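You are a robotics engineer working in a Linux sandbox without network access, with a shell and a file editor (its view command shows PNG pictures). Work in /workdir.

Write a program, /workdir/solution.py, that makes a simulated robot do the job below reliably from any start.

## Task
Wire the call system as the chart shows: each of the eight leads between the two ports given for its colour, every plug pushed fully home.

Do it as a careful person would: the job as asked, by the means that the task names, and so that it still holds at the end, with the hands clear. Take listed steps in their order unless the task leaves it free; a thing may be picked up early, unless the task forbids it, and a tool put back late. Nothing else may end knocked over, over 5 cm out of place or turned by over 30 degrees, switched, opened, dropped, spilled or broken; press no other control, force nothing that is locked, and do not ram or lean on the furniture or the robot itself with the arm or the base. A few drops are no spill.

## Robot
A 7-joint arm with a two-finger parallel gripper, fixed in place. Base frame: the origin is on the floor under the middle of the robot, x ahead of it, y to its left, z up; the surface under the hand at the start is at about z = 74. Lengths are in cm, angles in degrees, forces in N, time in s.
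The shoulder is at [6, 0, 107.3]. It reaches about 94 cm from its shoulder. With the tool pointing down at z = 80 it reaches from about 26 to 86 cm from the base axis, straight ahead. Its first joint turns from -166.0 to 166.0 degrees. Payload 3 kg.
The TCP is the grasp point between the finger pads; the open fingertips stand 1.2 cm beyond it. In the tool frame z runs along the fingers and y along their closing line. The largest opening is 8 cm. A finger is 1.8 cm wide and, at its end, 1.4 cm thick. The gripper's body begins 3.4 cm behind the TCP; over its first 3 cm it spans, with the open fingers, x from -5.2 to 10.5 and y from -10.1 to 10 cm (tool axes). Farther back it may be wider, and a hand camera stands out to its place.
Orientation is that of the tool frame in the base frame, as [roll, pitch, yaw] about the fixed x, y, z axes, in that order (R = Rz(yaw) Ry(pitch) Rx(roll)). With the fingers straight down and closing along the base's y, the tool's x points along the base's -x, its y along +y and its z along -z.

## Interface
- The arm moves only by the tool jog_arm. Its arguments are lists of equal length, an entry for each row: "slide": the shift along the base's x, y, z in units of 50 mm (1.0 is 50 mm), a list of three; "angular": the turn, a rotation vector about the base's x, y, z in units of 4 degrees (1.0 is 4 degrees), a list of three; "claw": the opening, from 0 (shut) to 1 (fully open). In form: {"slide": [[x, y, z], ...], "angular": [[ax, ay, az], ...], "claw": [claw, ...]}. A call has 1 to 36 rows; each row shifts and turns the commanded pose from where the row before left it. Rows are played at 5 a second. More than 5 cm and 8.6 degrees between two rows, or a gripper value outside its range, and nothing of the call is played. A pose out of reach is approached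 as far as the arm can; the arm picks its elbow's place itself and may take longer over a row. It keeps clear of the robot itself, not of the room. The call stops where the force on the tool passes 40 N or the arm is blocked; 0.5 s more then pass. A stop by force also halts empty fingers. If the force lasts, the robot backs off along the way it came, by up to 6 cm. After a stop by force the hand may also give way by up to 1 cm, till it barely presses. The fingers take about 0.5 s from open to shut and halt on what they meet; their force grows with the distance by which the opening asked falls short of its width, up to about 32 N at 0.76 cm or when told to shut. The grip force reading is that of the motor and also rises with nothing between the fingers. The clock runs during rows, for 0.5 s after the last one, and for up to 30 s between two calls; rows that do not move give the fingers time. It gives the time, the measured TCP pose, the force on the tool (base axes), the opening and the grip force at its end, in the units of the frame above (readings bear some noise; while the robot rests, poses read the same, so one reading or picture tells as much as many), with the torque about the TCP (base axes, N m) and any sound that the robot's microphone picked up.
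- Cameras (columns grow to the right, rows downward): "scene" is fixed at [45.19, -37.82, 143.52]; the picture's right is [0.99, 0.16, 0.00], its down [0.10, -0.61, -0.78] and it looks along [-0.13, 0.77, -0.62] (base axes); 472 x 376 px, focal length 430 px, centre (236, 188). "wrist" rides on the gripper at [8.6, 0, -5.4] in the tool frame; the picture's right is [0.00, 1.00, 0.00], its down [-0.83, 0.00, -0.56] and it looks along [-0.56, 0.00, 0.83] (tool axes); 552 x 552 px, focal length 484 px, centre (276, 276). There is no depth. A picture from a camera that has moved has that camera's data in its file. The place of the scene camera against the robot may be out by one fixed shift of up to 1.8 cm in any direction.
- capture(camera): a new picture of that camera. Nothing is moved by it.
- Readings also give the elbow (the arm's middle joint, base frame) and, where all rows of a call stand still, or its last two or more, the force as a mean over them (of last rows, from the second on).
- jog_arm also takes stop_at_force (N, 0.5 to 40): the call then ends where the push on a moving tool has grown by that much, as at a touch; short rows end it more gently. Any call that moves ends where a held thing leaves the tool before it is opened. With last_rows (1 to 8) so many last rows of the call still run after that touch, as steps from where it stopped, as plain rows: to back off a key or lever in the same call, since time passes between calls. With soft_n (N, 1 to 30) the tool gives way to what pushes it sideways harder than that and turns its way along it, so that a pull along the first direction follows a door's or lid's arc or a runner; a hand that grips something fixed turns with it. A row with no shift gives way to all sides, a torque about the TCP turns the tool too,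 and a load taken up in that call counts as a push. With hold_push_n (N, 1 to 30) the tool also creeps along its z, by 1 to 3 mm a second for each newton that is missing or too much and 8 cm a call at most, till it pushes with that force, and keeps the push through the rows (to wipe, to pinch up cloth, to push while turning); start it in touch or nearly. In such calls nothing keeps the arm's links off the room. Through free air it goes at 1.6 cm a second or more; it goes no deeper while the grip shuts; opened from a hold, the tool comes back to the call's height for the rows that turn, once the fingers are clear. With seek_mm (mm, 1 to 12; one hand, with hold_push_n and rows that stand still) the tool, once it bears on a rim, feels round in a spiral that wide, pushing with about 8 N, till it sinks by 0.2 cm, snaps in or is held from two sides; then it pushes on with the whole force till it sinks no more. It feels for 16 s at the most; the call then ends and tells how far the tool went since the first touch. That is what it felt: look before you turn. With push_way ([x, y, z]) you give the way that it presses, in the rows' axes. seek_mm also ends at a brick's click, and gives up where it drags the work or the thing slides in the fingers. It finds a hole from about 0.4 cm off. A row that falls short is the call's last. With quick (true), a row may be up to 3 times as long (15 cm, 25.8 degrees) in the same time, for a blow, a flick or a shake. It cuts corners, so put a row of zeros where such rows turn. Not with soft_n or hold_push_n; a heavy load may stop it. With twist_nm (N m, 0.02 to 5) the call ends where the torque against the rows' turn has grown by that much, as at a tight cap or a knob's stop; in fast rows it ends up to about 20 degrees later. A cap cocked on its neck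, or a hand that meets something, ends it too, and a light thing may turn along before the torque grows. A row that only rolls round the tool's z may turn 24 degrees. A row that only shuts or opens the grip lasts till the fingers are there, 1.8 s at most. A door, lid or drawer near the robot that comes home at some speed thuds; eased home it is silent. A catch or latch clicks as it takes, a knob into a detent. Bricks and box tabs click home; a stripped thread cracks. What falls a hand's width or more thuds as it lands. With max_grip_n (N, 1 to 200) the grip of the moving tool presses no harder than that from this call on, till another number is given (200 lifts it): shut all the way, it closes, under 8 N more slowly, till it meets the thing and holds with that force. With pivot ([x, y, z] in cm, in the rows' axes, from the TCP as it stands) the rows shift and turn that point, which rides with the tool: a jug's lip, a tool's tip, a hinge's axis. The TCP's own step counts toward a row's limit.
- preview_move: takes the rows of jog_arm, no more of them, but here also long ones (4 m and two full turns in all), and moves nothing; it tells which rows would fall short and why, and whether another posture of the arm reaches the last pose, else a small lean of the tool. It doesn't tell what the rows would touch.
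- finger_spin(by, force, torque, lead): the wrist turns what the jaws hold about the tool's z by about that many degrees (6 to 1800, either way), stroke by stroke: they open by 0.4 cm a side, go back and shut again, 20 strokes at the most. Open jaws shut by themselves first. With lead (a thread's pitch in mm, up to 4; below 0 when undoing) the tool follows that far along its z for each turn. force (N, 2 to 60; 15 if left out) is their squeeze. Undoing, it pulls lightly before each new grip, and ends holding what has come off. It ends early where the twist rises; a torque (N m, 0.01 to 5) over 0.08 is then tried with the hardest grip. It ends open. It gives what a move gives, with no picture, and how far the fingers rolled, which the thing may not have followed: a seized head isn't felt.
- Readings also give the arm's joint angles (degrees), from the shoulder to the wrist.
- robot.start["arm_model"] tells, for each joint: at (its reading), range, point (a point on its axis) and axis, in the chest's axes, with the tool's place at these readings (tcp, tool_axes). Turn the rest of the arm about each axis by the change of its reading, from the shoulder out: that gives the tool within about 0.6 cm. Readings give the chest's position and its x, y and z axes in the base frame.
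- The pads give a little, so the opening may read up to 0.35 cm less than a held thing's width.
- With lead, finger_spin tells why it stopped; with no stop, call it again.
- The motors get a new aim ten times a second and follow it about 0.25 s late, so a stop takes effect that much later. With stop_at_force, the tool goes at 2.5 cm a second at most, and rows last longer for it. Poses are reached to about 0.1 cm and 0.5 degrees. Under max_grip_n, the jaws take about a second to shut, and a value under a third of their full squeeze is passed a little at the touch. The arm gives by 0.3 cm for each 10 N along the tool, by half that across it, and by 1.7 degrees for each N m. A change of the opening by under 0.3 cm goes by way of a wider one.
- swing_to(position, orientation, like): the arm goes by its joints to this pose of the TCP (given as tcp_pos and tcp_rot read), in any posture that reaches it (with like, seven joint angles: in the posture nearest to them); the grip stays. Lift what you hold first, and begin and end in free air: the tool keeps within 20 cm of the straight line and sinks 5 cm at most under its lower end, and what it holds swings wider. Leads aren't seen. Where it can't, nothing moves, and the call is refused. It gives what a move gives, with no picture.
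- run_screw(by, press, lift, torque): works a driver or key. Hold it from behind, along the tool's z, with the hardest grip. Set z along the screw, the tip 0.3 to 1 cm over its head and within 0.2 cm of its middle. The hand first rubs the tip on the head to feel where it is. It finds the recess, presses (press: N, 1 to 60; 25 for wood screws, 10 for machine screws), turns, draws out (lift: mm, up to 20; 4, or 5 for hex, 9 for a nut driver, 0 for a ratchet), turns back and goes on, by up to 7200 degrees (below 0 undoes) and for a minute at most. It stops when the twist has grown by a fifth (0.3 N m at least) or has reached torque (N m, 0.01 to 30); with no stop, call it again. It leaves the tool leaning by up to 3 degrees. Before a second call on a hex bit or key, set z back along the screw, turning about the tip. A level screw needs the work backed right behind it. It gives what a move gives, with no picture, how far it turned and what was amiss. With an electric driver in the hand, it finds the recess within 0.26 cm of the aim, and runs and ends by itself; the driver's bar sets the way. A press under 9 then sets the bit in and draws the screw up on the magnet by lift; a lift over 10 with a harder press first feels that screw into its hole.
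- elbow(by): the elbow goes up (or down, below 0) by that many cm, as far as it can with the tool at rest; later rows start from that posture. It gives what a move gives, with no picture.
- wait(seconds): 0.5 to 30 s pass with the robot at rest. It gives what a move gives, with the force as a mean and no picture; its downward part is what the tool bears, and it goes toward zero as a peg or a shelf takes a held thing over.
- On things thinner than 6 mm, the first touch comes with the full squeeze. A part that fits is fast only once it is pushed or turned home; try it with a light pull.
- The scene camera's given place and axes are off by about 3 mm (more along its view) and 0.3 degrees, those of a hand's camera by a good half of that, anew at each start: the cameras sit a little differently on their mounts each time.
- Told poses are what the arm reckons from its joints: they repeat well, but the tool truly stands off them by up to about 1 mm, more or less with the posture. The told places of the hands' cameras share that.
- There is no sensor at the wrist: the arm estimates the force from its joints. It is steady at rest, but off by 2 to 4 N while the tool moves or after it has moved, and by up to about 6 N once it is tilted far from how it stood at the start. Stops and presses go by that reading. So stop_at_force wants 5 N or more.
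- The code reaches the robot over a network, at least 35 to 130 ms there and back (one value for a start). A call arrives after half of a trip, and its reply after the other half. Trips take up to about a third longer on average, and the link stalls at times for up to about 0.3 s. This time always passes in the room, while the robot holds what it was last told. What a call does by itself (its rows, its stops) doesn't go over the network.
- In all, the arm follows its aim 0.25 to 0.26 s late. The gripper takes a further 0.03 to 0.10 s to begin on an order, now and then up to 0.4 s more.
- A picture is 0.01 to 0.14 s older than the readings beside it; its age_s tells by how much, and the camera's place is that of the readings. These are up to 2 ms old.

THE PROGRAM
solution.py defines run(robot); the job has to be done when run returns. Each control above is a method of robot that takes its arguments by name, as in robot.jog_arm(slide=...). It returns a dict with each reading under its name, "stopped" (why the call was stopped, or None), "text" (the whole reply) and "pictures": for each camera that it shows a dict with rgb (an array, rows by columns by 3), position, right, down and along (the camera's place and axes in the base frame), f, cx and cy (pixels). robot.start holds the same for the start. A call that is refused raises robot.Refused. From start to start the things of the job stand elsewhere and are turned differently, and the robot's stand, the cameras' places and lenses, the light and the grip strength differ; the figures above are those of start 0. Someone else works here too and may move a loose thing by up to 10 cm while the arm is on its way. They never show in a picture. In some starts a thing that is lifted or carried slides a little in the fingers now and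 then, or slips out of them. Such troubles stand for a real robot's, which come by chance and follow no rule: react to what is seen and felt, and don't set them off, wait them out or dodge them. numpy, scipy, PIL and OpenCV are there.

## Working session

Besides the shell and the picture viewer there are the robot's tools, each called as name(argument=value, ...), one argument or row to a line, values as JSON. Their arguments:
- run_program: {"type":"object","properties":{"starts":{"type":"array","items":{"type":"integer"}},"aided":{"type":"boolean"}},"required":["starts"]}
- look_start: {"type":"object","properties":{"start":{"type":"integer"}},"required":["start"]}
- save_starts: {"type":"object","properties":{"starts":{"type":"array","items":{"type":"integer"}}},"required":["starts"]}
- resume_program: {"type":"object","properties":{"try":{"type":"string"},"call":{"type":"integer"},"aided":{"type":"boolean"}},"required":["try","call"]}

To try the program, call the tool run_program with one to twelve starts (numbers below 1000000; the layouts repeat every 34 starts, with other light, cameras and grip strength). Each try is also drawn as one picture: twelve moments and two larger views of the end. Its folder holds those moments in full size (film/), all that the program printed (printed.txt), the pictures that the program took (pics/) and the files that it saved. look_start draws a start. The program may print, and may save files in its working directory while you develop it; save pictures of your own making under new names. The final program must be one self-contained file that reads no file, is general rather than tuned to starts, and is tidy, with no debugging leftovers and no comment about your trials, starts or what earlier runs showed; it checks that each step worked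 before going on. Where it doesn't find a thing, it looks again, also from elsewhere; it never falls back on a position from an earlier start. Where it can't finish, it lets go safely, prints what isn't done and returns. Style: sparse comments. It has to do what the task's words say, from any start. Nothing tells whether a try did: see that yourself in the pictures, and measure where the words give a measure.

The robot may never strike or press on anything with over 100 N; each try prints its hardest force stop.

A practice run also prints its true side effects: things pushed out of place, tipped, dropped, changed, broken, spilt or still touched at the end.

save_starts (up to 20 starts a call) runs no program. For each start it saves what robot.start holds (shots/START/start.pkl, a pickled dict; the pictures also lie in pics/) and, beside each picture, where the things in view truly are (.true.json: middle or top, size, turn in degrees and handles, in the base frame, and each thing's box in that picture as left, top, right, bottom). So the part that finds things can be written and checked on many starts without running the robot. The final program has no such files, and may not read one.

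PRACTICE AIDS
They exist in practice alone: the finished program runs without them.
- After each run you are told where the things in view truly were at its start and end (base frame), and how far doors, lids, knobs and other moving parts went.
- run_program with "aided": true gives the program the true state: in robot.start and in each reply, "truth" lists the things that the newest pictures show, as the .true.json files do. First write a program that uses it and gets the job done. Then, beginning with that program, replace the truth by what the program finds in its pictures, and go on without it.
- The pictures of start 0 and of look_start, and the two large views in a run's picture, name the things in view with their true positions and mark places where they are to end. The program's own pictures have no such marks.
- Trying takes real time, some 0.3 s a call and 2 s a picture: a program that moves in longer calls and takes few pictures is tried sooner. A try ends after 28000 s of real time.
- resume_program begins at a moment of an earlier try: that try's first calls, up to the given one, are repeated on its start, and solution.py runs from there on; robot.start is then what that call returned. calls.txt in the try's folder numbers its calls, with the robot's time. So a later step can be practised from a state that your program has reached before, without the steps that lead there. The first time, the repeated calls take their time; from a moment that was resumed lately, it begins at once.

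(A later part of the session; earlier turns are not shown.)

```bash
cd /workdir; sed -n 1,420p src/p4_job.py
```

```text
# ---------------------------------------------------------------- the job

TRAVEL, CLEAR = 10.0, 21.0
MOST_TRIES = 24


class Unfinished(Exception):
    pass


def seat(colour, port):
    return Plug(colour, [-kind_of(colour).length / 2, PORTS[port][1], PORT_Z, 0, 0, 0])


def best_order(plugs):
    """The order of the leads in which the finished loops come to lie on the fewest loose plugs."""
    colours, t = ['blue', 'yellow', 'orange', 'red', 'pink', 'purple', 'green', 'white'], np.linspace(0, 1, 60)
    harm = 0.1 * np.tri(len(colours))
    for (i, colour), (j, other) in permutations(enumerate(colours), 2):
        a, b = (PORTS[port][1] for port in CHART[colour])
        depth = np.sqrt((CABLE / 2 - 2.3) ** 2 - ((a - b) / 2) ** 2)
        loop = np.c_[-4 - depth * np.sin(np.pi * t) ** 0.9, a + (b - a) * t * t * (3 - 2 * t)]
        for plug in plugs[other]:
            harm[i, j] += ramp(np.linalg.norm(loop - plug.pos[:2], axis=1).min(), 3.5, 1.5) * (1 + ramp(plug.pos[0], -12, -6))
    orders = np.array(list(permutations(range(len(colours)))))
    totals = sum(harm[first, later] for first, later in combinations(orders.T, 2))
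    return [colours[i] for i in orders[totals.argmin()]]


class Job:
    def __init__(self, robot):
        self.robot, self.arm = robot, Arm(robot)
        self.mount, self.table = np.zeros(6), np.ones(3)
        self.seated, self.last_seen, self.wide, self.mirages = {}, {}, [], []
        self.planner = Planner(self.arm, self.seated)
        # For each lead: all its tries, its tries and tows since it last got further, and where it was laid down.
        self.tries, self.setbacks, self.tows = (dict.fromkeys(COLOURS, 0) for _ in range(3))
        self.spots = {colour: [] for colour in COLOURS}

    # -------- looking

    def stand(self, pos, yaw=0.0, tilt=0.0, pivot=None):
        """The pose with the TCP at pos. Where the arm's reach wants another lean, it is turned about the pivot."""
        pivot = np.array(pos if pivot is None else pivot, float)

        def leaning(lean):
            axes = turn(yaw, lean)
            x, y, z = pivot + axes @ turn(yaw, tilt).T @ (pos - pivot)
            pose = Pose(np.array([x, y, max(z, TRAVEL - 0.5)]), axes)
            return abs(lean - tilt) + 10 * self.arm.cramp(pose) + 500 * (not self.arm.reaches(pose)), pose

        return min(map(leaning, [tilt, *range(-22, 31, 2)]), key=lambda rated: rated[0])[1]

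    def viewpoint(self, place, camera, yaw, tilt):
        """The pose for a picture of a place with the camera at this point."""
        return self.stand(camera - turn(yaw, tilt) @ FLIP @ CAMERA_AT, yaw, tilt, (np.array(place) + camera) / 2)

    def straighten(self, swing=False):
        arm = self.arm
        if swing or arm.contorted():
            arm.move(shifted(arm.pose(), max(CLEAR - arm.pose().pos[2], 0) * UP))
            arm.straighten(self.stand([-20, np.clip(arm.pose().pos[1], -35, 35), CLEAR + 6]))
        else:
            arm.straighten()

    def photo_from(self, pose, rest=1, gap=8):
        if not self.arm.move(pose, gap=gap, rest=rest) and self.arm.frame is not BASE:
            self.straighten(swing=True)
            self.arm.move(pose, rest=rest)
        return self.arm.photo(settled=rest > 1)

    def sight(self, picture):
        sight = Sight(picture, self.arm.frame, self.mount, self.table)
        sight.label = sight.without([seat(colour, port) for port, colour in self.seated.items()])
        return sight

    def nearest_first(self, ys):
        return sorted(ys, reverse=bool(self.arm.pose().pos[1] > 0))

    def overview(self, y, x=-17.0):
        return self.photo_from(self.stand([x, y, 23], tilt=-10))

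    def survey(self):
        arm = self.arm
        pictures = [self.robot.start['pictures']['scene']]
        for attempt in range(4):
            if attempt:
                pictures = self.look_round()
            _, frame = find_rack(pictures)
            if frame is None:
                continue
            arm.frame = frame
            arm.move(Pose(np.r_[arm.pose().pos[:2], max(arm.pose().pos[2], 23)], arm.pose().axes))
            wide = [self.overview(y) for y in self.nearest_first([-36, -12, 12, 36])]
            score, frame = find_rack(wide)
            log('rack', score)  #DBG
            if score > 1.8 and self.measure_rack(frame):
                sights = [self.sight(picture) for picture in wide]
                for colour in COLOURS:
                    self.last_seen[colour] = self.plugs_in(sights, colour)
                return
        raise Unfinished('the rack was not found')

    def look_round(self):
        self.arm.frame = BASE
        return [self.photo_from(Pose(turn(yaw) @ [45, 0, 0] + (TABLE + 34) * UP, turn(yaw)))
                for yaw in self.nearest_first(range(-75, 76, 30))]

    def measure_rack(self, frame):
        arm = self.arm
        arm.frame = frame
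        stands = [(-8, y, 13, 0) for y in self.nearest_first([(u0 + u1) / 2 for u0, u1, _, _ in UNITS])]
        side = np.sign(stands[-1][1])
        stands += [(-7, side * 6, 12, -side * 28), (-7, -side * 3, 12, side * 28)]
        close = [self.photo_from(self.stand(s[:3], s[3]), rest=3) for s in stands]
        fingers = [self.photo_from(self.stand([x, y, TRAVEL]), gap=4.8) for x, y in ((-20, 3), (-22, -1), (-19, -4))]
        gap, pads = arm.reply['finger_gap'], find_pads(fingers)
        for reach in (1.8, 0.4):
            sightings = [(p, found) for p in close for found in [find_ports(View(p, frame, self.mount), reach)] if found]
            if len({name for _, found in sightings for name in found}) < 10:
                return False
            frame, self.mount, misfit = calibrate(frame, sightings, pads, gap)
        arm.frame, self.table = frame, table_colour(close)
        log('calibrated', frame.origin, frame.yaw, self.mount, misfit, pads is not None, arm.offset())  #DBG
        event('rig', frame.origin, frame.yaw, self.mount, self.table)  #DBG
        return misfit < 2

    def open_ports(self, colour):
        return [port for port in CHART[colour] if port not in self.seated]

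    def plugs_in(self, sights, colour):
        """The loose plugs of a colour that the sights show, left one first."""
        heights = [0.6, 1.5, 2.4] if len(sights) > 1 else [0.6]
        ys = [sight.pos[1] for sight in sights]
        span = np.clip([min(ys) - 24, max(ys) + 24], 1 - TABLE_END, TABLE_END)
        plugs = find_plugs(sights, colour, (TABLE_FRONT, -0.5), span, heights)
        plugs = [p for p in plugs if sum(np.linalg.norm(p.pos - place) < 1.5 for place in self.mirages) < 2]
        return sorted(plugs[:len(self.open_ports(colour))], key=lambda p: -p.pos[1])

    def find(self, colour):
        """Looks where the lead was last seen, then along the whole table."""
        wanted, last = len(self.open_ports(colour)), self.last_seen[colour]
        y = np.clip(np.mean([p.pos[1] for p in last] or [PORTS[port][1] for port in CHART[colour]]), -42, 42)
        self.wide, plugs = [], []
        self.straighten()
        along = sorted(range(-44, 45, 22), key=lambda u: abs(u - y))
        for u, x in [(y, -17), (y - 10, -23), (y + 10, -21)] + [(u, -23) for u in along]:
            self.wide.append(self.sight(self.overview(np.clip(u, -44, 44), x)))
            plugs = self.plugs_in(self.wide, colour)
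            if len(plugs) == wanted and min(p.quality for p in plugs) > 0.65 or plugs and len(self.wide) >= 3:
                break
        self.last_seen[colour] = plugs or last
        log('find', colour, len(self.wide), [(p.pose[:4], p.quality) for p in plugs])  #DBG
        return plugs

    def look_at(self, place):
        x, y, _ = place
        side = 1 if self.arm.pose().pos[1] > y else -1
        stands = [self.viewpoint(place, [x - 10, y + s * 6, 15], -s * 14, 0) for s in (side, -side)]
        stands.append(self.viewpoint(place, [x - 3.5, y, 16.5], 0, -8))
        return [self.sight(self.photo_from(pose)) for pose in stands]

    def inspect(self, guess):
        """Looks at a plug from three sides. Gives its pose, or None, and the sights."""
        sights = self.look_at(guess.pos)
        plugs = plugs_round(sights, guess.colour, guess.pos, 4)
        if guess.pos[2] == PORT_Z:
            plugs += [p for p in [fit_plug(sights, guess, np.array([1, 0.1, 0.1, 2, 2, 2]))] if p.quality > 0.4]
        if not plugs:
            log('not seen close')  #DBG
            self.mirages.append(guess.pos)
            return None, sights
        plug = max(plugs, key=lambda p: p.quality - 0.2 * np.linalg.norm(p.pos[:2] - guess.pos[:2]))
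        log('inspect', plug.colour, plug.pose, plug.quality, truth_near(self, plug.colour, plug.pos))  #DBG
        event('inspect', plug.colour, plug.pose, plug.quality, list(self.seated.items()))  #DBG
        if plug.pos[2] < plug.kind.height / 2 + 0.15 and abs(plug.pitch) < 7:
            plug = Plug(plug.colour, [*plug.pos[:2], plug.kind.height / 2, plug.yaw, 0, plug.roll], plug.quality)
        return plug, sights

    def obstacles(self, sights, plug, middle):
        """All that lies round a place, but for this plug, as balls."""
        balls = clutter(sights, middle, [plug])
        thick = balls[(balls[:, 3] > 0.33) & (np.linalg.norm(balls[:, :2] - middle[:2], axis=1) < 6), 4]
        others = [p for i, colour in enumerate(COLOURS) if np.sum(thick == i) > 60 and self.open_ports(colour)
                  for p in plugs_round(sights, colour, middle, 7) if np.linalg.norm(p.pos - plug.pos) > 0.9]
        balls = clutter(sights, middle, [plug] + [p for p in others if p.quality > 0.6]) if others else balls
        within = (abs((balls[:, :3] - plug.pos) @ plug.axes) < np.array(plug.kind[:3]) / 2).all(1)
        return np.concatenate([balls[~within]] + [p.shell() for p in others]
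                              + [seat(colour, port).shell(2.6) for port, colour in self.seated.items()])

    def free_spot(self, colour, port, axes, heading, behind, height, depth):
        """The hand's pose that leaves a plug in the open; the plug is so far ahead of the hand, along that heading."""
        start, earlier = self.arm.pose().pos, self.spots[colour]
        x, y = np.meshgrid(np.arange(TABLE_FRONT, 0, 0.25), np.arange(-50, 50, 0.25), indexing='ij')
        labels = np.array([s.sample(s.label, np.stack([x, y, 0 * x + 0.5], -1), HIDDEN, cv2.INTER_NEAREST) for s in self.wide])
        own = (labels == COLOURS.index(colour)).any(0)
        foreign = np.where((labels == HIDDEN).all(0), 0.25, (labels < EMPTY).any(0) & ~own)
        busy, ahead = blur(foreign + 0.5 * own, 7), behind * turn(heading)[:2, 0]
        cost = (15 * busy + 5 * np.roll(busy, (4 * ahead).round().astype(int), (0, 1)) + 0.03 * abs(x + 12)
                + 0.015 * abs(y - PORTS[port][1]) + 0.02 * abs(y - start[1])
                + sum(1.5 * np.exp(-((x - u) ** 2 + (y - v) ** 2) / 25) for u, v, _ in earlier))
        anchors = [seat(colour, name).at(-2.6) for name in CHART[colour] if name in self.seated]
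        cost += 0.25 * np.clip(x + depth + 3 * len(anchors), 0, None)
        cost += sum(0.3 * np.clip(7 - (y - anchor[1]) * np.sign(heading), 0, None) for anchor in anchors)
        if start[2] < 5:
            # Dragged low, the fingers should pull rather than push, and not catch a lead, least of all a plugged one.
            fixed = np.isin(labels, [COLOURS.index(c) for c in self.seated.values()]).any(0)
            traps = blur(foreign + fixed * np.where(own, 0.7, 2.5), 2)
            way = np.stack([x, y]) - (ahead + start[:2])[:, None, None]
            origin = (start[:2] - [x[0, 0], y[0, 0]])[:, None, None]
            crossed = np.mean([map_coordinates(traps, 4 * (origin + t * way), order=0) for t in np.linspace(0.2, 1.1, 25)], 0)
            cost += (crossed + 0.03) * np.hypot(*way) + 0.2 * np.clip(way[0] + 2 + behind / 2, 0, None)
        cost[(x < ahead[0] - 29) | (x > -8)] = np.inf
        x, y, cost = x[::4, ::4].ravel(), y[::4, ::4].ravel(), cost[::4, ::4].ravel()
        for i in np.argsort(cost)[:np.isfinite(cost).sum()]:
            pose = Pose(np.r_[[x[i], y[i]] - ahead, height], axes)
            if (all(np.linalg.norm(pose.pos - a) + behind < CABLE - 6 for a in anchors) and self.arm.reaches(pose, 3)
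                    and self.arm.cramp(shifted(pose, back=4)) < 1 and self.planner.allows(shifted(pose, [1, 0, 0]), 3)):
                log('spot', x[i], y[i], 'hand', pose.pos, angles(axes), cost[i])  #DBG
                return pose
        return Pose(np.r_[start[:2], height], self.arm.pose().axes)

    # -------- handling

    def leans(self, port):
        """Leans of the hand with which it can reach into this port."""
        at = np.array([-1.2, PORTS[port][1], PORT_Z + 1])
        least = next((lean for lean in range(6, 25, 2) if self.arm.reaches(Pose(at, turn(0, lean)), 1.2)), 24)
        return [least, least + 7, least + 14]

    def let_go(self, gap):
        """Opens the fingers and rises, toward the rack, so that a loop round them goes slack and falls off."""
        arm = self.arm
        arm.grip(gap)
        for attempt in range(6):
            clear = shifted(arm.pose(), back=np.clip(TRAVEL - arm.pose().pos[2], 0, 2.8))
            x, y, z = clear.pos
            ahead = np.clip(-7 - x, 0, 7)
            if arm.feel(clear, *(self.stand([x + ahead, y, h], *angles(clear.axes)) for h in (min(z + 7, CLEAR), CLEAR)), force=8):
                return
            pull = arm.frame.axes.T @ arm.reply['contact_force']
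            log('SNAG', arm.pose().pos, pull)  #DBG
            arm.photo()  #DBG
            if arm.pose().pos[2] > 7:
                arm.feel(shifted(arm.pose(), np.clip(0.5 * pull, -3, 3) * [1, 1, 0]), gap=(0.3, 3)[attempt % 2])

    def take(self, hold, least, most, force=200):
        """Goes to a hold and shuts the fingers. True if what they have is as thick as expected."""
        arm = self.arm
        above, held = shifted(hold.entry, back=4.5), -1
        if (arm.move(self.stand(above.pos, *angles(above.axes)), above, gap=0.3, rest=2)
                and arm.feel(hold.entry, hold.hover, rest=1)):
            arm.grip(hold.gap)
            arm.feel(hold.pose, rest=1)
            if np.linalg.norm(arm.pose().pos - hold.pose.pos) < 0.35:
                held = arm.grip(0, force)
        log('take', held, arm.pose().pos - hold.pose.pos, arm.reply['contact_force'])  #DBG
        if not least < held < most:
            arm.photo()  #DBG
            self.planner.failures.append(hold.pose.pos)
            self.let_go(hold.gap if held >= 0 else arm.gap)
        return least < held < most

    def lay_down(self, colour, port, skew, tilt, behind, height, gap, depth=9):
        """Lowers what is held while drawing it back. The plug comes to face the rack, turned from a plugged twin."""
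        arm = self.arm
        heading = sum(25 * np.sign(PORTS[port][1] - PORTS[name][1]) for name in CHART[colour] if name in self.seated)
        axes = turn(np.clip(heading + skew, -60, 60), tilt)
        start, end = arm.pose().pos, self.free_spot(colour, port, axes, heading, behind, height, depth)
        self.spots[colour].append(end.pos + behind * turn(heading)[:, 0])
        if not arm.feel(shifted(end, [1, 0, start[2] - height]), shifted(end, 0.5 * UP), force=6, step=0.35):
            pos, axes = arm.pose()
            way = start[:2] - pos[:2]
            end = Pose(np.r_[pos[:2] + 2 * way / max(np.linalg.norm(way), 2), height], axes)
        arm.photo()  #DBG
        arm.feel(end, force=10)
        self.let_go(gap)
        return end.pos + behind * turn(heading)[:, 0]

    def plan_tow(self, plug, sights):
        best = NO_HOLD
        for length in (3.5, 10):
            if best.cost > 1:
                middle = trace(sights, plug, length)[0][-1]
                sights = sights + self.look_at(middle)
                line, seen = trace(sights, plug, length + 5)
                hold = self.planner.pinch(plug, line, seen, self.obstacles(sights, plug, middle), middle)
                log_pinch(plug, hold, line, seen, middle)  #DBG
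                best = hold if hold.cost < best.cost else best
        return best

    def tow(self, plug, hold, port):
        """Draws a plug into the open by its cable, and gives its new place."""
        if not self.take(hold, 0.2, 0.8, force=7.5):
            return plug.pos
        self.tows[plug.colour] += 1
        (heading, behind), (yaw, tilt) = hold.detail, angles(hold.pose.axes)
        self.arm.feel(shifted(self.arm.pose(), 0.8 * UP - 0.8 * turn(heading)[:, 0] * (abs(heading) < 90)))
        return self.lay_down(plug.colour, port, wrap(yaw - heading), tilt, behind, lowest(hold.pose.axes) + 0.15, 2.8)

    def pull_out(self, colour, port):
        """Takes a plug out of its port again, so that its lead no longer presses the other plug to the rack."""
        arm, plug, kind = self.arm, seat(colour, port), kind_of(colour)
        del self.seated[port]
        hold = self.planner.grip(plug, self.obstacles(self.look_at(plug.pos), plug, plug.pos), self.leans(port))
        log('PULL OUT', port)  #DBG
        log_grip(plug, hold)  #DBG
        if hold.cost > 2 or not self.take(hold, kind.width - 0.17, kind.width + 0.1):
            self.seated[port] = colour
            return
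        arm.feel(shifted(arm.pose(), [-kind.tip - 1.5, 0, 0]), force=35, step=0.3)
        log('pulled', arm.heard('pop'), arm.pose().pos, arm.reply['finger_gap'])  #DBG
        arm.heard('pop')
        arm.feel(shifted(arm.pose(), [-4, 0, 2]), force=8)
        height = hold.pose.pos[2] - PORT_Z + kind.height / 2 + 0.3
        place = self.lay_down(colour, port, 0, hold.detail, 0.5, height, kind.width + 1.1, depth=18)
        self.last_seen[colour].append(Plug(colour, [*place, 0, 0, 0]))
        self.tows[colour], self.setbacks[colour] = 0, 1

    def push_home(self, home, kind):
        """With the tip before its port, feels for the hole and pushes till the plug snaps in."""
        arm = self.arm
        arm.heard('snap')
        arm.jog([np.zeros(6)] * 4, hold_push_n=16, seek_mm=4, push_way=arm.frame.axes[:, 0].tolist())
        arm.take_stock()
        snapped = arm.heard('snap')
        log('insert', snapped, home.pos - arm.pose().pos, (arm.reply['stopped'] or '')[18:50])  #DBG
        for _ in range(2):
            if not snapped and home.pos[0] - arm.pose().pos[0] < kind.tip - 0.1:
                arm.move(shifted(arm.aim_in_frame(), [0.5, 0, 0]), step=0.25, rest=1)
                snapped = arm.heard('snap')
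                log('  push', snapped, home.pos - arm.pose().pos, arm.reply['contact_force'])  #DBG
        arm.take_stock()
        return snapped

    def way_out(self, plug, hold, balls):
        """Poses that draw a held plug from under what lies on its nose, and off the rack."""
        length, width, height, tip, _ = plug.kind
        nose, aside = length / 2 + tip, (hold.entry.pos - hold.hover.pos) @ plug.axes[:, 1]
        x, y, z = ((balls[:, :3] - plug.pos) @ plug.axes).T
        over = x[(x > 0) & (x < nose) & (abs(y - aside) < width / 2 + 0.2) & (z > height / 2 - 0.2)]
        back = max(nose + 0.5 - over.min() if len(over) > 10 else 0, plug.at(nose)[0] + 1, 0)
        drawn = shifted(self.arm.pose(), -back * turn(plug.yaw)[:, 0])
        return drawn, shifted(drawn, aside * plug.axes[:, 1] + 1.2 * UP)

    def plug_in(self, plug, hold, port, balls):
        """Takes a plug to its port. If it doesn't go in, gives the place where it was left."""
        arm, kind, lean = self.arm, plug.kind, hold.detail
        if not self.take(hold, kind.width - 0.17, kind.width + 0.1):
            return plug.pos
        # The fingers turn the plug into line and centre it.
        pos, axes = arm.pose()
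        held = (plug.pos - pos) @ axes * [1, 0, 1]
        axes = turn(0, lean)
        home = Pose(seat(plug.colour, port).pos - axes @ held, axes)
        drawn, free = self.way_out(plug, hold, balls)
        lifted = Pose(np.r_[free.pos[:2] - [1.5, 0], min(7 + 0.25 * abs(home.pos[1] - pos[1]), 13.5)], free.axes)
        lifted = shifted(lifted, [arm.cramp(lifted), 0, 0])
        across = Pose(np.array([np.clip(lifted.pos[0], -13, -8), home.pos[1], max(lifted.pos[2], 8)]), axes)
        ready = shifted(home, [-kind.tip - 1.5, 0, 1])
        carried = arm.feel(drawn, free, lifted, across, shifted(home, [-4.5, 0, 3.5]), ready, rest=2, force=10)
        arm.photo()  #DBG
        log_held(self, plug.colour, held)  #DBG
        if abs(arm.reply['finger_gap'] - kind.width) > 0.25:
            log('LOST')  #DBG
            self.let_go(hold.gap)
            return arm.pose().pos
        if carried:
            arm.move(shifted(home, [-kind.tip - 0.8, 0, 0]), shifted(home, [-kind.tip - 0.5, 0, 0]), step=1, rest=1)
            if self.push_home(home, kind):
                self.seated[port] = plug.colour
                log('SEATED', port, len(self.seated))  #DBG
                self.let_go(kind.width + 1.1)
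                return None
            arm.photo()  #DBG
            clear = shifted(arm.pose(), [-kind.tip - 1.5, 0, 0])
            arm.move(clear, shifted(clear, [-2, 0, 3.5]), step=0.8)
        height = home.pos[2] - PORT_Z + kind.height / 2 + 0.3
        return self.lay_down(plug.colour, port, 0, lean, 0.5, height, kind.width + 1.1)

    def pair_up(self, colour, plugs):
        """The plugs with their ports, in the order in which to take them."""
        ports = self.open_ports(colour)
        if len(plugs) < len(ports):
            nearest = [(p, min(ports, key=lambda port: abs(PORTS[port][1] - p.pos[1]))) for p in plugs]
            return nearest + [(seat(colour, port), port) for port in ports]

        def risk(pair):
            """The other plug should stay well off the rack, and not get the cable hung over it."""
            (plug, port), other = pair, next((p for p in plugs if p is not pair[0]), pair[0])
            y = PORTS[port][1]
            return other.pos[0] + 0.06 * abs(y - plug.pos[1]) + 2 * ramp(abs(y - other.pos[1]), 4, 2)

        return sorted(zip(plugs, ports), key=risk)

    def options(self, colour):
        """What may be done with the loose plugs of a lead: rows of cost, plug, whether it is a tow, and action."""
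        found, moves, pairs = [], [], self.pair_up(colour, self.find(colour))
        for guess, port in pairs:
            plug, sights = self.inspect(guess)
            if plug is None or any(np.linalg.norm(plug.pos - other.pos) < 0.9 for _, other, *_ in found):
                continue
            balls = self.obstacles(sights, plug, plug.pos)
            hold = self.planner.grip(plug, balls, self.leans(port))
            log_grip(plug, hold)  #DBG
            # A plug near the rack is hard to get away once its twin is in.
            delay = sum(ramp(other.pos[0], -6, -4) for _, other, *_ in found)
            found.append((guess, plug, port, sights, delay))
            moves.append((hold.cost + delay, guess, False, partial(self.plug_in, plug, hold, port, balls)))
            if hold.cost < 0.8:
                break
        for guess, plug, port, sights, delay in found:
            if min(move[0] for move in moves) > 1.0:
                hold = self.plan_tow(plug, sights)
                cost = hold.cost + delay + 0.3 + 0.25 * self.tows[colour]
                moves.append((cost, guess, True, partial(self.tow, plug, hold, port)))
        return moves

    def advance(self, colour):
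        """Tries to seat one more plug of this lead, or else to get one into the open. False if nothing was tried."""
```

```bash
cd /workdir; sed -n 421,900p src/p4_job.py
```

```text
        limit = 1.2 + 0.4 * self.setbacks[colour]
        self.tries[colour] += 1
        self.setbacks[colour] += 1
        cost, guess, towing, action = min(self.options(colour), key=lambda move: move[0], default=(np.inf, None, True, None))
        taken = [port for port in CHART[colour] if port in self.seated]
        if taken and (towing and self.tows[colour] >= 2 or cost > limit and self.setbacks[colour] > 3):
            self.pull_out(colour, taken[0])
        elif cost > limit:
            return False
        else:
            place = action()
            others = [p for p in self.last_seen[colour] if p is not guess]
            self.last_seen[colour] = others + ([] if place is None else [Plug(colour, [*place, 0, 0, 0])])
            if place is None:
                self.tows[colour] = self.setbacks[colour] = 0
        if self.arm.heard('pop'):
            self.check_seats(0.35)
        return True

    def check_seats(self, slack):
        """Looks at all plugs in their ports, and strikes off those that are out by more than slack. True if none is."""
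        def fit(port, pictures):
            sights = [Sight(picture, self.arm.frame, self.mount, self.table) for picture in pictures]
            home = seat(self.seated[port], port)
            plug = fit_plug(sights, home, np.array([1, 0.1, 0.01, 1, 1, 2]))
            log('seat', port, plug.pos - home.pos, plug.quality)  #DBG
            return plug.quality, home.pos[0] - plug.pos[0]

        self.straighten()
        count, fits = len(self.seated), {}
        for u0, u1, _, _ in UNITS:
            picture = self.photo_from(self.viewpoint([0, (u0 + u1) / 2, 0], [-8, (u0 + u1) / 2, 21], 0, -10))
            fits |= {port: fit(port, [picture]) for port in self.seated if u0 < PORTS[port][1] < u1}
        for port, (quality, out) in fits.items():
            if quality < 0.45 or out > slack:
                home = seat(self.seated[port], port)
                quality, out = fit(port, [self.photo_from(self.viewpoint(home.pos, home.pos + [-2, y, 13], 0, -10)) for y in (-3, 3)])
                if quality < 0.3:
                    log('UNSEATED', port)  #DBG
                    del self.seated[port]
                    self.last_seen[home.colour].append(home)
                elif out > slack:
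                    self.pull_out(home.colour, port)
        return len(self.seated) == count

    def work(self):
        self.survey()
        self.wire(best_order(self.last_seen))

    def wire(self, order):
        log('order', order)  #DBG
        for rounds_left in reversed(range(5)):
            while waiting := [c for c in order if self.open_ports(c) and self.tries[c] < MOST_TRIES]:
                for colour in waiting:
                    for _ in range(8):
                        if not (self.open_ports(colour) and self.advance(colour)):
                            break
            if self.check_seats(0.6 if rounds_left else np.inf):
                break
        for y in self.nearest_first([-30, 0, 30]):  #DBG
            self.overview(y)  #DBG

    def retire(self):
        """Sets down what the hand may still have, and takes it clear."""
        arm = self.arm
        if arm.frame is BASE:
            return
        if arm.gap == 0:
            x, y, _ = arm.pose().pos
            arm.feel(Pose(np.array([min(x, -7), y, 2.2]), arm.pose().axes), force=6)
        if arm.pose().pos[2] < TRAVEL - 1 or arm.gap == 0:
            self.let_go(3)
        arm.move(self.stand([-17, np.clip(arm.pose().pos[1], -35, 35), 25]))


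def run(robot):
    job = Job(robot)
    try:
        job.work()
    except Exception as trouble:
        log(traceback.format_exc())  #DBG
        print('Stopped:', trouble)
    job.retire()
    missing = [f'{colour} plug in {port}' for colour in CHART for port in job.open_ports(colour)]
    print('Not done: ' + ', '.join(missing) if missing else 'All eight leads are plugged in.')
```

```bash
cd /workdir; cat src/dev.py build.py mkexp.py sl.py exp.py lr.py; cat src/p1_rack.py; ls runs | tail -30
```

```text
import pickle, traceback, time
EVENTS, STATE = [], dict(photos=0, time=0, truth=[])
def fmt(x):
    if isinstance(x, np.ndarray): return '[' + ' '.join('%.2f' % v for v in x.ravel()) + ']'
    if isinstance(x, (float, np.floating)): return '%.2f' % x
    if isinstance(x, (list, tuple)): return '(' + ' '.join(map(fmt, x)) + ')'
    return str(x)
def log(*a):
    with open('log.txt', 'a') as f: f.write('%.0f #%d ' % (STATE['time'], STATE['photos'] - 1) + ' '.join(map(fmt, a)) + '\n')
def event(name, *a):
    EVENTS.append((name, STATE['photos'] - 1, a)); pickle.dump(EVENTS, open('events.pkl', 'wb'))
def log_move(arm, options):
    r = arm.reply; STATE['time'] = r['time']
    if 'out of reach' in r['text']: log('  !reach', arm.pose().pos)
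    if (r['stopped'] and 'seek_mm' not in options) or (r.get('heard') and 'snap' not in str(r['heard'])):
        log('  !move', arm.pose().pos, r.get('heard'), r['contact_force'], r['stopped'])
def log_photo(reply):
    STATE['photos'] += 1; STATE['truth'] = reply.get('truth', [])
    if reply.get('heard'): log('  !heard', reply['heard'])
def truths(job, colour):
    fr = job.arm.frame
    return [(fr.from_base(t['centre']), wrap(t['yaw'] + 90 - fr.yaw), t['tilt']) for t in STATE['truth'] if t['name'].startswith(colour + ' plug')]
def truth_near(job, colour, pos):
    t = truths(job, colour)
    return ('truth', min(t, key=lambda t: np.linalg.norm(t[0] - pos))) if t else ''
def log_held(job, colour, held):
    pos, axes = job.arm.pose(); t = truth_near(job, colour, pos)
    log('held', held, job.arm.reply['finger_gap'], *(['true in hand', (t[1][0] - pos) @ axes, t[1][1:]] if t else []))
def plain(h): return None if h.pose is None else (h.cost, tuple(h.pose), h.gap, tuple(h.hover), tuple(h.entry), h.detail)
def log_pinch(plug, p, line, seen, middle):
    event('pinch', plug.colour, plug.pose, line, seen, plain(p), middle)
    log('pinch', p.cost, *([p.pose.pos, angles(p.pose.axes), 'gap', p.gap, 'head/behind', p.detail, 'entry', (p.entry.pos - p.hover.pos)[:2]] if p.pose else [seen]))
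def log_grip(plug, grip):
    event('grip', plain(grip))
    if grip.pose is None: log('grip none'); return
    log('grip', grip.cost, 'rel', (grip.pose.pos - plug.pos) @ plug.axes, 'skew', wrap(angles(grip.pose.axes)[0] - plug.yaw), 'gap', grip.gap, 'lean', grip.detail, 'entry', (grip.entry.pos - grip.hover.pos)[:2])
_run = run
def run(robot):
    try: _run(robot)
    except Exception:
        log(traceback.format_exc()); print(traceback.format_exc()[-200:])
import sys,glob,re
dev = len(sys.argv)<2 or sys.argv[1]!='final'
out = sys.argv[2] if len(sys.argv)>2 else 'solution.py'
txt=''.join(open(f).read() for f in sorted(glob.glob('/workdir/src/p*.py')))
if dev: txt+=open('/workdir/src/dev.py').read()
else: txt=''.join(l for l in txt.splitlines(True) if '#DBG' not in l).rstrip()+'\n'
open('/workdir/'+out,'w').write(txt)
# python3 mkexp.py RUN TIME [exp.py] : builds solution.py = dev build + restore() + experiment; prints the call to resume at
import sys,re,pickle,subprocess,numpy as np
run,t=sys.argv[1],float(sys.argv[2]); exp=sys.argv[3] if len(sys.argv)>3 else 'exp.py'
subprocess.run(['python3','build.py','dev','sol.py'])
from sol import CHART
ev=pickle.load(open('runs/%s/events.pkl'%run,'rb')); o,yaw,m,tb=[e for e in ev if e[0]=='rig'][-1][2]
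seated={}; own={p:c for c in CHART for p in CHART[c]}
for l in open('runs/%s/log.txt'%run):
    w=l.split()
    if not w[0].isdigit(): continue
    if 'calibrated' in l: off=list(map(float,re.findall(r'\[([^\]]+)\]',l)[-1].split()))
    if float(w[0])<=t:
        if ' SEATED ' in l: p=' '.join(w[3:-1]); seated[p]=own[p]
        if ' UNSEATED ' in l: seated.pop(' '.join(w[3:]),None)
        if ' PULL OUT ' in l: seated.pop(' '.join(w[4:]),None)
call=[l.split() for l in open('runs/%s/calls.txt'%run) if float(l.split()[1])<=t][-1]
txt=open('sol.py').read()+f'''
def restore(robot):
    job = Job(robot); arm = job.arm
    arm.frame, job.mount, job.table = Frame({o[0]}, {o[1]}, {yaw}, {o[2]}), np.array({m.tolist()}), np.array({tb.tolist()})
    arm.offsets = [np.array({off})]; job.seated.update({seated!r}); job.last_seen = {{c: [] for c in COLOURS}}
    event('rig', arm.frame.origin, arm.frame.yaw, job.mount, job.table)
    log('calibrated', arm.offset())
    for i, p in enumerate(job.seated): log('SEATED', p, i + 1)
    return job
def _run(robot): experiment(restore(robot))
'''+open(exp).read()
open('solution.py','w').write(txt); print(call,len(seated))
# one line per attempt
import sys,re,glob
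def r0(s): return re.sub(r'(-?\d+\.\d+)',lambda m:'%.0f'%float(m.group(1)),s)
def brief(l):
    w=l.split(); t=' '.join(w[2:]); k=w[2] if len(w)>2 else ''
    v=lambda i=0:re.findall(r'\[([^\]]+)\]',t)[i].split()
    if k=='find': return None
    if k=='inspect': p=v(); return '%s(%.1f %.1f %.1f y%.0f p%.0f r%.0f)'%(w[1],*map(float,p))
    if k=='grip': return 'g'+w[3]
    if k=='pinch': return w[1]+'p'+w[3]+('' if w[3]=='inf' else '@'+r0(' '.join(v()[:2]))+' b'+re.search(r'behind \(\S+ (\S+)0\)',t).group(1))
    if k=='take': return 'TAKE'+w[3]
    if k=='spot': return 'spot '+r0(w[3]+' '+w[4])
    if k=='!move': return '!'+('POP' if 'pop' in t else '')+('LIM'+re.search(r'limit at (\d+)',t).group(1) if 'limit at' in t else 'left' if 'left the' in t or 'leaves' in t else 'F' if 'force' in t else t.split(')')[-1][:25] if 'pop' not in t else '')+'('+r0(' '.join(v()))+')'
    if k=='!reach': return '!reach'
    if k=='insert': return 'ins'+w[3][0]+('' if w[3]=='True' else ' '.join(v()))
    if k=='push': return 'push'+w[3][0]
    if k=='seat': return None if float(w[-1])>0.45 and float(v()[0])>-0.4 else 'seat?'+' '.join(w[3:5])+' '+v()[0]+' q'+w[-1]
    if k in('held','calibrated','rack','pulled'): return None
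    if k in('SWING','SNAG'): return k
    return t[:90]
for d in sys.argv[1:]:
  d,*rg=d.split(':'); lo,hi=(list(map(int,rg))+[0,99999][len(rg):])
  for f in sorted(glob.glob('runs/'+d+'/log.txt')):
    L=[l for l in open(f).read().splitlines() if not (l.startswith('0 ') and 'SEATED' in l)]; print('==',f,L[-1].split()[:2])
    blocks=[];cur=[];ok=[]
    for l in L:
        if ' find ' in l and cur: blocks.append(cur); cur=[]
        cur.append(l)
    blocks.append(cur)
    for b in blocks:
        t='\n'.join(b); w=b[0].split()
        if not lo<=int(w[0])<=hi: continue
        if 'SEATED' in t and not re.search('!|SWING|push|SNAG|UNSEATED|PULL|Trace',t):
            ok.append(w[3]+('*' if 'pinch' in t else '')); continue
        if ok: print('  ok:',' '.join(ok)); ok=[]
        print('  ',w[0],w[1],' '.join(w[3:5]) if w[2]=='find' else '',' '.join(filter(None,map(brief,b)))[:330])
    if ok: print('  ok:',' '.join(ok))
def experiment(job):
    job.wire(COLOURS)
import glob,pickle,sys,numpy as np,cv2
from geo import load
from mont import mont
class Run:
    def __init__(s,d):
        s.d=d if d.startswith('runs') else glob.glob('runs/'+d)[0]
        s.fs=sorted(glob.glob(s.d+'/pics/*wrist.png'),key=lambda f:int(f.split('/')[-1].split('_')[0]))[1:]
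        s.ev=pickle.load(open(s.d+'/events.pkl','rb'))
    def pic(s,i): return load(s.fs[i])
    def img(s,i,g=1.4): return (cv2.imread(s.fs[i])*g).clip(0,255).astype(np.uint8)
    def sight(s,i):
        import sol
        o,yaw,m,tb=[e for e in s.ev if e[0]=='rig'][-1][2]
        return sol.Sight(s.pic(i),sol.Frame(o[0],o[1],yaw,o[2]),m,tb)
if __name__=='__main__':
    ims=[];lab=[]
    for a in sys.argv[3:]:
        d,idx=a.split(':'); r=Run(d)
        for i in idx.split(','): ims.append(r.img(int(i))); lab.append(r.d.split('start')[1]+'#'+i)
    mont(ims,int(sys.argv[1]),float(sys.argv[2]),'v/a.png',lab)
# ---------------------------------------------------------------- finding the rack

def find_rack(pictures):
    """Matches the row of dark units, with the leads before it, to a top view. Gives (score, frame)."""
    x, y = np.meshgrid(*[np.arange(-110.0, 111)] * 2, indexing='ij')
    near = (np.hypot(x, y) > 30) & (np.hypot(x, y) < 75)
    layers = []
    for view in map(View, pictures):
        image = np.log(blur(view.rgb.astype(np.float32), 1.0) + 4)
        low, top = (view.sample(image, np.stack([x, y, 0 * x + TABLE + h], -1), np.nan) for h in (0, 6.5))
        seen = low[near & np.isfinite(low[..., 0])]
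        if len(seen) < 50:
            continue
        table = np.median(seen[seen.mean(1) >= np.percentile(seen.mean(1), 70)], 0)
        low, top = low - table, top - table
        layers.append([2 * ramp(-top.mean(-1), 0.35, 0.75) - 1, ramp(top[..., 2] - top[..., 0], 0.2, 0.5),
                       2 * ramp(-low.mean(-1), 0.35, 0.75) - 1,
                       ramp(np.ptp(low, axis=-1), 0.25, 0.5) * (low.max(-1) > -0.9)])
    if not layers:
        return -9, None
    maps = (np.nansum(layers, 0) / np.maximum(np.isfinite(layers).sum(0), 1)).astype(np.float32)
    grid = np.stack(np.meshgrid(*[np.arange(-52.0, 53)] * 2, indexing='ij'), -1)
    best = (-9, None)
    for yaw in np.arange(-180, 180, 1.5):
        axes = turn(yaw)[:2, :2]
        a, u = np.moveaxis(grid @ axes, -1, 0)

        def box(a0, a1, u0, u1):
            return ramp(np.minimum(a - a0, a1 - a), -0.5, 0.5) * ramp(np.minimum(u - u0, u1 - u), -0.5, 0.5)

        def mean(mask):
            return (mask / mask.sum()).astype(np.float32)

        tops = [box(0, depth, u0, u1) for u0, u1, depth, _ in UNITS]
        fronts = sum(box(0, 3, u0, u1) for u0, u1, _, _ in UNITS)
        kernels = [mean(sum(tops)), mean(tops[3]) - mean(box(0, 10, -45, 45) - tops[3]),
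                   mean(fronts) - mean(box(-3, 0, -43, 43)) - 0.5 * mean(box(-22, -3, -43, 43)),
                   3 * mean(box(-20, -5, -42, 32))]
        score = sum(cv2.filter2D(m, -1, k, borderType=cv2.BORDER_CONSTANT) for m, k in zip(maps, kernels))
        score[(x * axes[0, 0] + y * axes[1, 0] < 30) | (np.hypot(x, y) > 90)] = -9
        at = np.unravel_index(score.argmax(), score.shape)
        if score[at] > best[0]:
            best = (score[at], Frame(x[at], y[at], yaw))
    return best


def find_ports(view, reach):
    """Pixels of the ports' outlines, sought within reach of where the view's frame puts them."""
    grey = np.log(view.rgb.astype(np.float32).mean(2) + 8)
    ridges = np.clip(blur(grey, 0.7) - blur(grey, 2.2), -0.15, 0.15)
    step, half = 0.025, 44
    span = round(reach / step)
    u, z = np.meshgrid(*[np.arange(-half - span, half + span + 1) * step] * 2)
    tu, tz = u[span:-span, span:-span], z[span:-span, span:-span]
    scores = {}
    for name, (kind, y) in PORTS.items():
        col, row = view.project(np.array([0, y, PORT_Z])) / view.rgb.shape[0]
        if not (0.05 < col < 0.95 and 0.05 < row < 0.95) or (row > 0.7 and abs(col - 0.5) > 0.27):
            continue
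        w, h = KINDS[kind].outline
        off = np.maximum(abs(tu) - w / 2, abs(tz) - h / 2) if h else np.hypot(tu, tz) - w / 2
        template = np.exp(-0.5 * (off / 0.045) ** 2) - 0.45 * np.exp(-0.5 * (off / 0.1) ** 2)
        patch = view.sample(ridges, np.stack([0 * u, y + u, PORT_Z + z], -1), how=cv2.INTER_CUBIC)
        scores[name] = cv2.matchTemplate(patch, template.astype(np.float32), cv2.TM_CCOEFF_NORMED)
    if len(scores) < 2:
        return {}
    joint = blur(sum(cv2.dilate(s, np.ones((9, 9))) for s in scores.values()), 2)
    window = np.zeros_like(joint)
    window[np.unravel_index(joint.argmax(), joint.shape)] = 1
    window = np.pad(cv2.dilate(window, np.ones((25, 25)))[1:-1, 1:-1], 1)
    found = {}
    for name, s in scores.items():
        r, c = np.unravel_index((s * window).argmax(), s.shape)
        if s[r, c] * window[r, c] > 0.4:
            dz, du = (i - span + 0.5 * (p - q) / min(p - 2 * m + q, -1e-6)
                      for i, (p, m, q) in ((r, s[r - 1:r + 2, c]), (c, s[r, c - 1:c + 2])))
            found[name] = view.project(np.array([0, PORTS[name][1] + du * step, PORT_Z + dz * step]))
    return found


def find_pads(pictures):
    """Middle column and top row of the two dark finger pads, from pictures with changing background."""
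    grey = blur(np.max([p['rgb'].astype(np.float32).mean(2) for p in pictures], 0), 1.0)
    first = int(0.68 * len(grey))
    grey = grey[first:]
    dark = np.percentile(grey, 8)
    count, parts, stats, _ = cv2.connectedComponentsWithStats(
        cv2.morphologyEx((grey < 1.7 * dark).astype(np.uint8), cv2.MORPH_OPEN, np.ones((7, 7))))
    pads = []
    for i in range(1, count):
        _, top, width, height, area = stats[i]
        if top > 8 and 55 < width < 110 and 95 < height < 150 and area > 5000:
            edge = np.flatnonzero(parts[top + 6] == i)[8:-8]
            profile = np.median(grey[top - 7:top + 8, edge], 1)
            row = top - 7.5 + ramp(profile, profile[-1], profile[0]).sum()
            pads.append((np.nonzero(parts[top + 10:top + 95] == i)[1].mean(), first + row))
    return np.array(sorted(pads)) if len(pads) == 2 else None


def calibrate(frame, sightings, pads, gap):
    """Fits the rack's frame and the hand camera's mounting error to ports and pads. Gives the misfit too."""
    along = np.array(CAMERA_ALONG)
    on_hand = dict(sightings[0][0], position=CAMERA_AT, right=[0, 1, 0], down=np.cross(along, [0, 1, 0]), along=along)
    middles = np.array([[0.5, side * (gap / 2 + 0.45), 0.3] for side in (-1, 1)])
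    edges = np.array([[0.77, side * (gap / 2 + 0.6), 1.2] for side in (-1, 1)])

    def unpack(p):
        return Frame(*(frame.origin[:2] + p[:2]), frame.yaw + p[2], TABLE + p[3]), p[4:]

    def port_errors(p):
        return np.concatenate([
            View(picture, *unpack(p)).project(np.array([[0, PORTS[name][1], PORT_Z] for name in found]))
            - list(found.values()) for picture, found in sightings])

    def errors(p):
        parts = [port_errors(p).ravel() / 0.4, p[3:] / [0.06, 0.17, 0.17, 0.25, 0.2, 0.2, 0.2]]
        if pads is not None:
            view = View(on_hand, BASE, p[4:])
            parts += [(view.project(middles)[:, 0] - pads[:, 0]) / 0.6, (view.project(edges)[:, 1] - pads[:, 1]) / 0.6]
        return np.concatenate(parts)

    p = least_squares(errors, np.zeros(10)).x
    p = least_squares(errors, p, loss='soft_l1').x
    return *unpack(p), np.percentile(np.linalg.norm(port_errors(p), axis=1), 75)


014_start11
014_start21
014_start29
014_start3
014_start8
015_start29
016_start1
016_start11
016_start2
016_start23
016_start7
016_start8
017_start7
018_start1
018_start12
018_start14
018_start27
018_start5
018_start7
019_start12
020_start12
021_start12
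022_start12
023_start12
024_start0
024_start12
024_start14
024_start27
024_start4
024_start6
```

```bash
cd /workdir; python3 sl.py 024_start4 024_start12 | cut -c1-200 | head -150
```

```text
== runs/024_start4/log.txt ['1737', '#235']
   14 #3  order (yellow orange red blue pink purple green white)
  ok: yellow yellow orange orange red red blue blue pink pink purple purple green green white
   796 #89 white 1 #92(-15.1 38.1 1.0 y92 p12 r37) g0.65 TAKE1.11
   834 #94 white 1 #97(-15.3 38.4 1.4 y97 p9 r36) g0.99 TAKE1.05
   868 #99 white 1 #102(-15.8 38.6 1.4 y100 p10 r35) g1.11 #105p0.21@-16 34 b4.6 TAKE0.36 spot -21 25
   917 #107 white 1 #110(-22.7 29.3 1.5 y75 p14 r35) g0.34 TAKE1.08
   951 #112 white 1 #115(-22.6 29.3 1.4 y79 p12 r34) g0.96 TAKE1.08 SWING
   985 #117 white 1 #120(-22.9 29.3 1.4 y86 p12 r33) g1.14 #123p0.12@-23 26 b3.1 TAKE0.48 spot -23 16
   1032 #125 white 1 #128(-24.6 19.7 1.3 y102 p12 r30) g0.25 TAKE1.11
   1066 #130 white 1 #133(-24.8 19.6 1.3 y106 p12 r30) g0.90 TAKE1.08
   1101 #135 white 1 #138(-25.0 19.5 1.3 y111 p11 r29) g1.03 #141p0.08@-24 17 b3.1 PULL OUT sound USB g0.00 TAKE1.53 !POP(-4 19 4) spot -22 8
  ok: white
   1210 #151 white 1 #154(-23.0 15.7 1.3 y65 p9 r34) g0.32 TAKE1.08
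   1243 #156 white 1 #159(-23.3 15.8 1.2 y70 p7 r32) g0.89 TAKE1.08 SWING
   1278 #161 white 1 #164(-23.6 15.8 1.4 y76 p12 r33) g0.97 TAKE1.08
   1311 #166 white 1 #169(-23.9 15.8 1.4 y80 p12 r32) g1.32 #172p0.13@-25 12 b3.6 TAKE0.36 spot -23 21
   1357 #174 white 1 #177(-23.5 21.5 1.2 y67 p6 r34) g0.34 TAKE1.08
   1390 #179 white 1 #182(-23.8 21.5 1.1 y73 p7 r30) g0.95 TAKE1.11 SWING
   1425 #184 white 1 #187(-23.8 21.6 0.8 y73 p-2 r95) g1.87 #190p0.18@-25 17 b4.6 TAKE0.36 spot -18 18
   1470 #192 white 1 #195(-18.6 18.7 1.5 y45 p16 r53) g0.67 TAKE1.05
   1504 #197 white 1 #200(-18.6 18.7 0.9 y46 p2 r96) g1.37 #203p0.08@-20 17 b2.6 PULL OUT computer USB g0.00 TAKE1.53 !POP(-4 6 4) spot -18 5
  ok: white
   1609 #213 white 1 #216(-17.6 16.0 0.8 y15 p-3 r90) g1.14 #219p0.03@-20 15 b2.6 TAKE0.54 spot -22 28
   1658 #221 white 1 #224(-22.0 27.1 1.2 y64 p3 r38) g0.39 TAKE1.08
   1691 #226 white 1 #229(-21.5 27.0 1.2 y66 p3 r38) g0.88 TAKE1.08 SWING
== runs/024_start12/log.txt ['2394', '#366']
   14 #3  order (yellow orange red blue pink purple green white)
  ok: yellow yellow
   159 #24 orange 1 #27(-16.3 -23.7 0.6 y12 p2 r1) g0.47 TAKE1.02 !left(-19 -24 8) LOST
  ok: orange
   240 #34 orange 1 #37(-17.1 -19.3 0.6 y12 p-0 r2) g0.16 !F(-17 -20 2) TAKE-1
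  ok: orange red
   364 #49 red 1 #52(-4.1 -9.3 0.6 y12 p-0 r4) g0.59 TAKE0.00
   402 #56 red 3 #59(-3.8 -7.8 0.6 y16 p6 r-1) gnone #62p0.18@-7 -9 b3.6 TAKE0.35 spot -15 -14 SWING
  ok: red blue
   568 #78 blue 1 #81(-2.1 -16.7 0.5 y46 p1 r-5) gnone #84p0.44@-9 -19 b8.6 TAKE0.35 spot -12 -14 !F(-16 -13 2)
   613 #86 blue 1 #89(-2.5 -17.0 0.6 y31 p1 r-2) gnone #92p0.29@-9 -18 b6.6 TAKE0.35 spot -17 -21 !F(-16 -18 2)
   659 #94 blue 1 #97(-4.0 -22.7 0.6 y-2 p1 r-2) g30.12 #100p0.38@-10 -20 b7.1 PULL OUT computer NET g0.00 TAKE1.54 !POP(-5 -3 4) spot -23 -9
   719 #105 blue 1 #108(-2.6 -23.6 0.6 y26 p4 r-2) gnone #111(-22.2 -7.8 0.8 y41 p-0 r140) g0.41 #114p0.64@-7 -25 b5.1 TAKE0.35 spot -10 -4 !F(-10 -17 2) !F(-7 -20 13) SNAG
  ok: blue*
   845 #131 blue 1 #134(-2.5 -17.8 0.6 y35 p3 r-3) gnone #137p1.00@-7 -20 b5.1 #140p0.72@-13 -16 b12.6 TAKE0.35 spot -11 -13 !F(-16 -13 2)
   898 #143 blue 2 #146(-4.3 -20.1 0.5 y4 p1 r-4) g11.68 #149p0.54@-12 -16 b9.6 TAKE0.35 spot -17 -10 !F(-16 -13 2)
  ok: pink pink purple purple green green white
   1294 #186 white 1 #189(-12.8 35.9 0.9 y14 p-1 r30) g1.99 #192p1.07@-21 31 b10.1 #195p0.94@-21 31 b10.6
  ok: blue
   1368 #201 white 1 #204(-12.7 35.9 0.9 y14 p-1 r31) g1.89 #207p1.02@-21 31 b10.1 #210p0.94@-21 31 b10.6 TAKE0.38 spot -14 22 !F(-21 29 3)
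   1421 #212 white 1 #215(-18.8 38.0 1.2 y93 p8 r32) g0.28 TAKE1.09
   1457 #217 white 1 #220(-19.2 37.9 1.2 y100 p9 r32) g0.86 TAKE1.09
   1492 #222 white 1 #225(-19.5 37.8 1.1 y107 p8 r30) g1.13 #228p0.51@-19 34 b4.6 TAKE0.35 spot -20 24 SWING
   1544 #230 white 1 #233(-21.4 27.9 1.4 y79 p15 r35) g0.34 TAKE1.09
   1577 #235 white 1 #238(-21.7 28.0 1.4 y86 p14 r36) g0.95 TAKE1.09 SWING
   1612 #240 white 1 #243(-21.9 27.9 1.3 y89 p11 r31) g1.01 #246p0.10@-22 25 b3.1 PULL OUT sound USB g0.00 TAKE1.54 !POP(-4 19 4) spot -23 17
  ok: white
   1720 #256 white 1 #259(-21.6 27.8 1.3 y82 p12 r34) g1.05 #262p0.17@-22 25 b3.1 TAKE0.48 spot -24 24
   1764 #264 white 1 #267(-25.9 24.3 1.3 y83 p3 r35) g0.33 TAKE1.09
   1797 #269 white 1 #272(-25.9 24.3 1.3 y87 p6 r34) g0.94 TAKE1.09 SWING
   1832 #274 white 1 #277(-25.7 23.8 1.2 y91 p8 r32) g0.99 TAKE1.06
   1866 #279 white 1 #282(-25.6 23.6 1.3 y92 p8 r32) g1.50 #285p0.16@-26 20 b3.1 TAKE0.48 spot -24 13
   1912 #287 white 1 #290(-26.6 14.1 1.3 y98 p11 r32) g0.28 TAKE1.09 SWING
   1948 #292 white 1 #295(-26.9 13.9 1.4 y105 p12 r31) g0.86 TAKE1.09
   1982 #297 white 1 #300(-27.2 13.8 1.4 y109 p12 r31) g1.23 #303p0.11@-26 10 b3.6 PULL OUT computer USB g0.00 TAKE1.54 !POP(-4 6 4) spot -18 5
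  ok: white
   2088 #315 white 2 #318(-28.3 12.5 0.9 y-187 p1 r-29) g0.60 TAKE1.76
   2128 #321 white 2 #324(-27.8 10.9 1.0 y-184 p7 r-43) g1.08 #327p0.24@-24 11 b3.6 TAKE0.35 spot -25 17 SWING
   2183 #330 white 2 #333(-27.6 17.6 1.4 y93 p12 r31) g0.27 TAKE1.09
   2219 #336 white 2 #339(-27.9 17.4 1.4 y101 p14 r32) g0.83 TAKE1.09
   2258 #342 white 2 #345(-27.8 17.2 1.4 y102 p14 r31) g1.21 #348p0.20@-27 14 b3.1 TAKE0.51 spot -26 7
   2308 #351 white 2 #354(-28.9 8.5 1.4 y109 p13 r31) g0.26 TAKE1.06
   2345 #357 white 2 #360(-29.2 8.3 1.4 y115 p14 r31) g0.87 TAKE1.06 SWING seat?sender SOUND -0.41 q0.63
```

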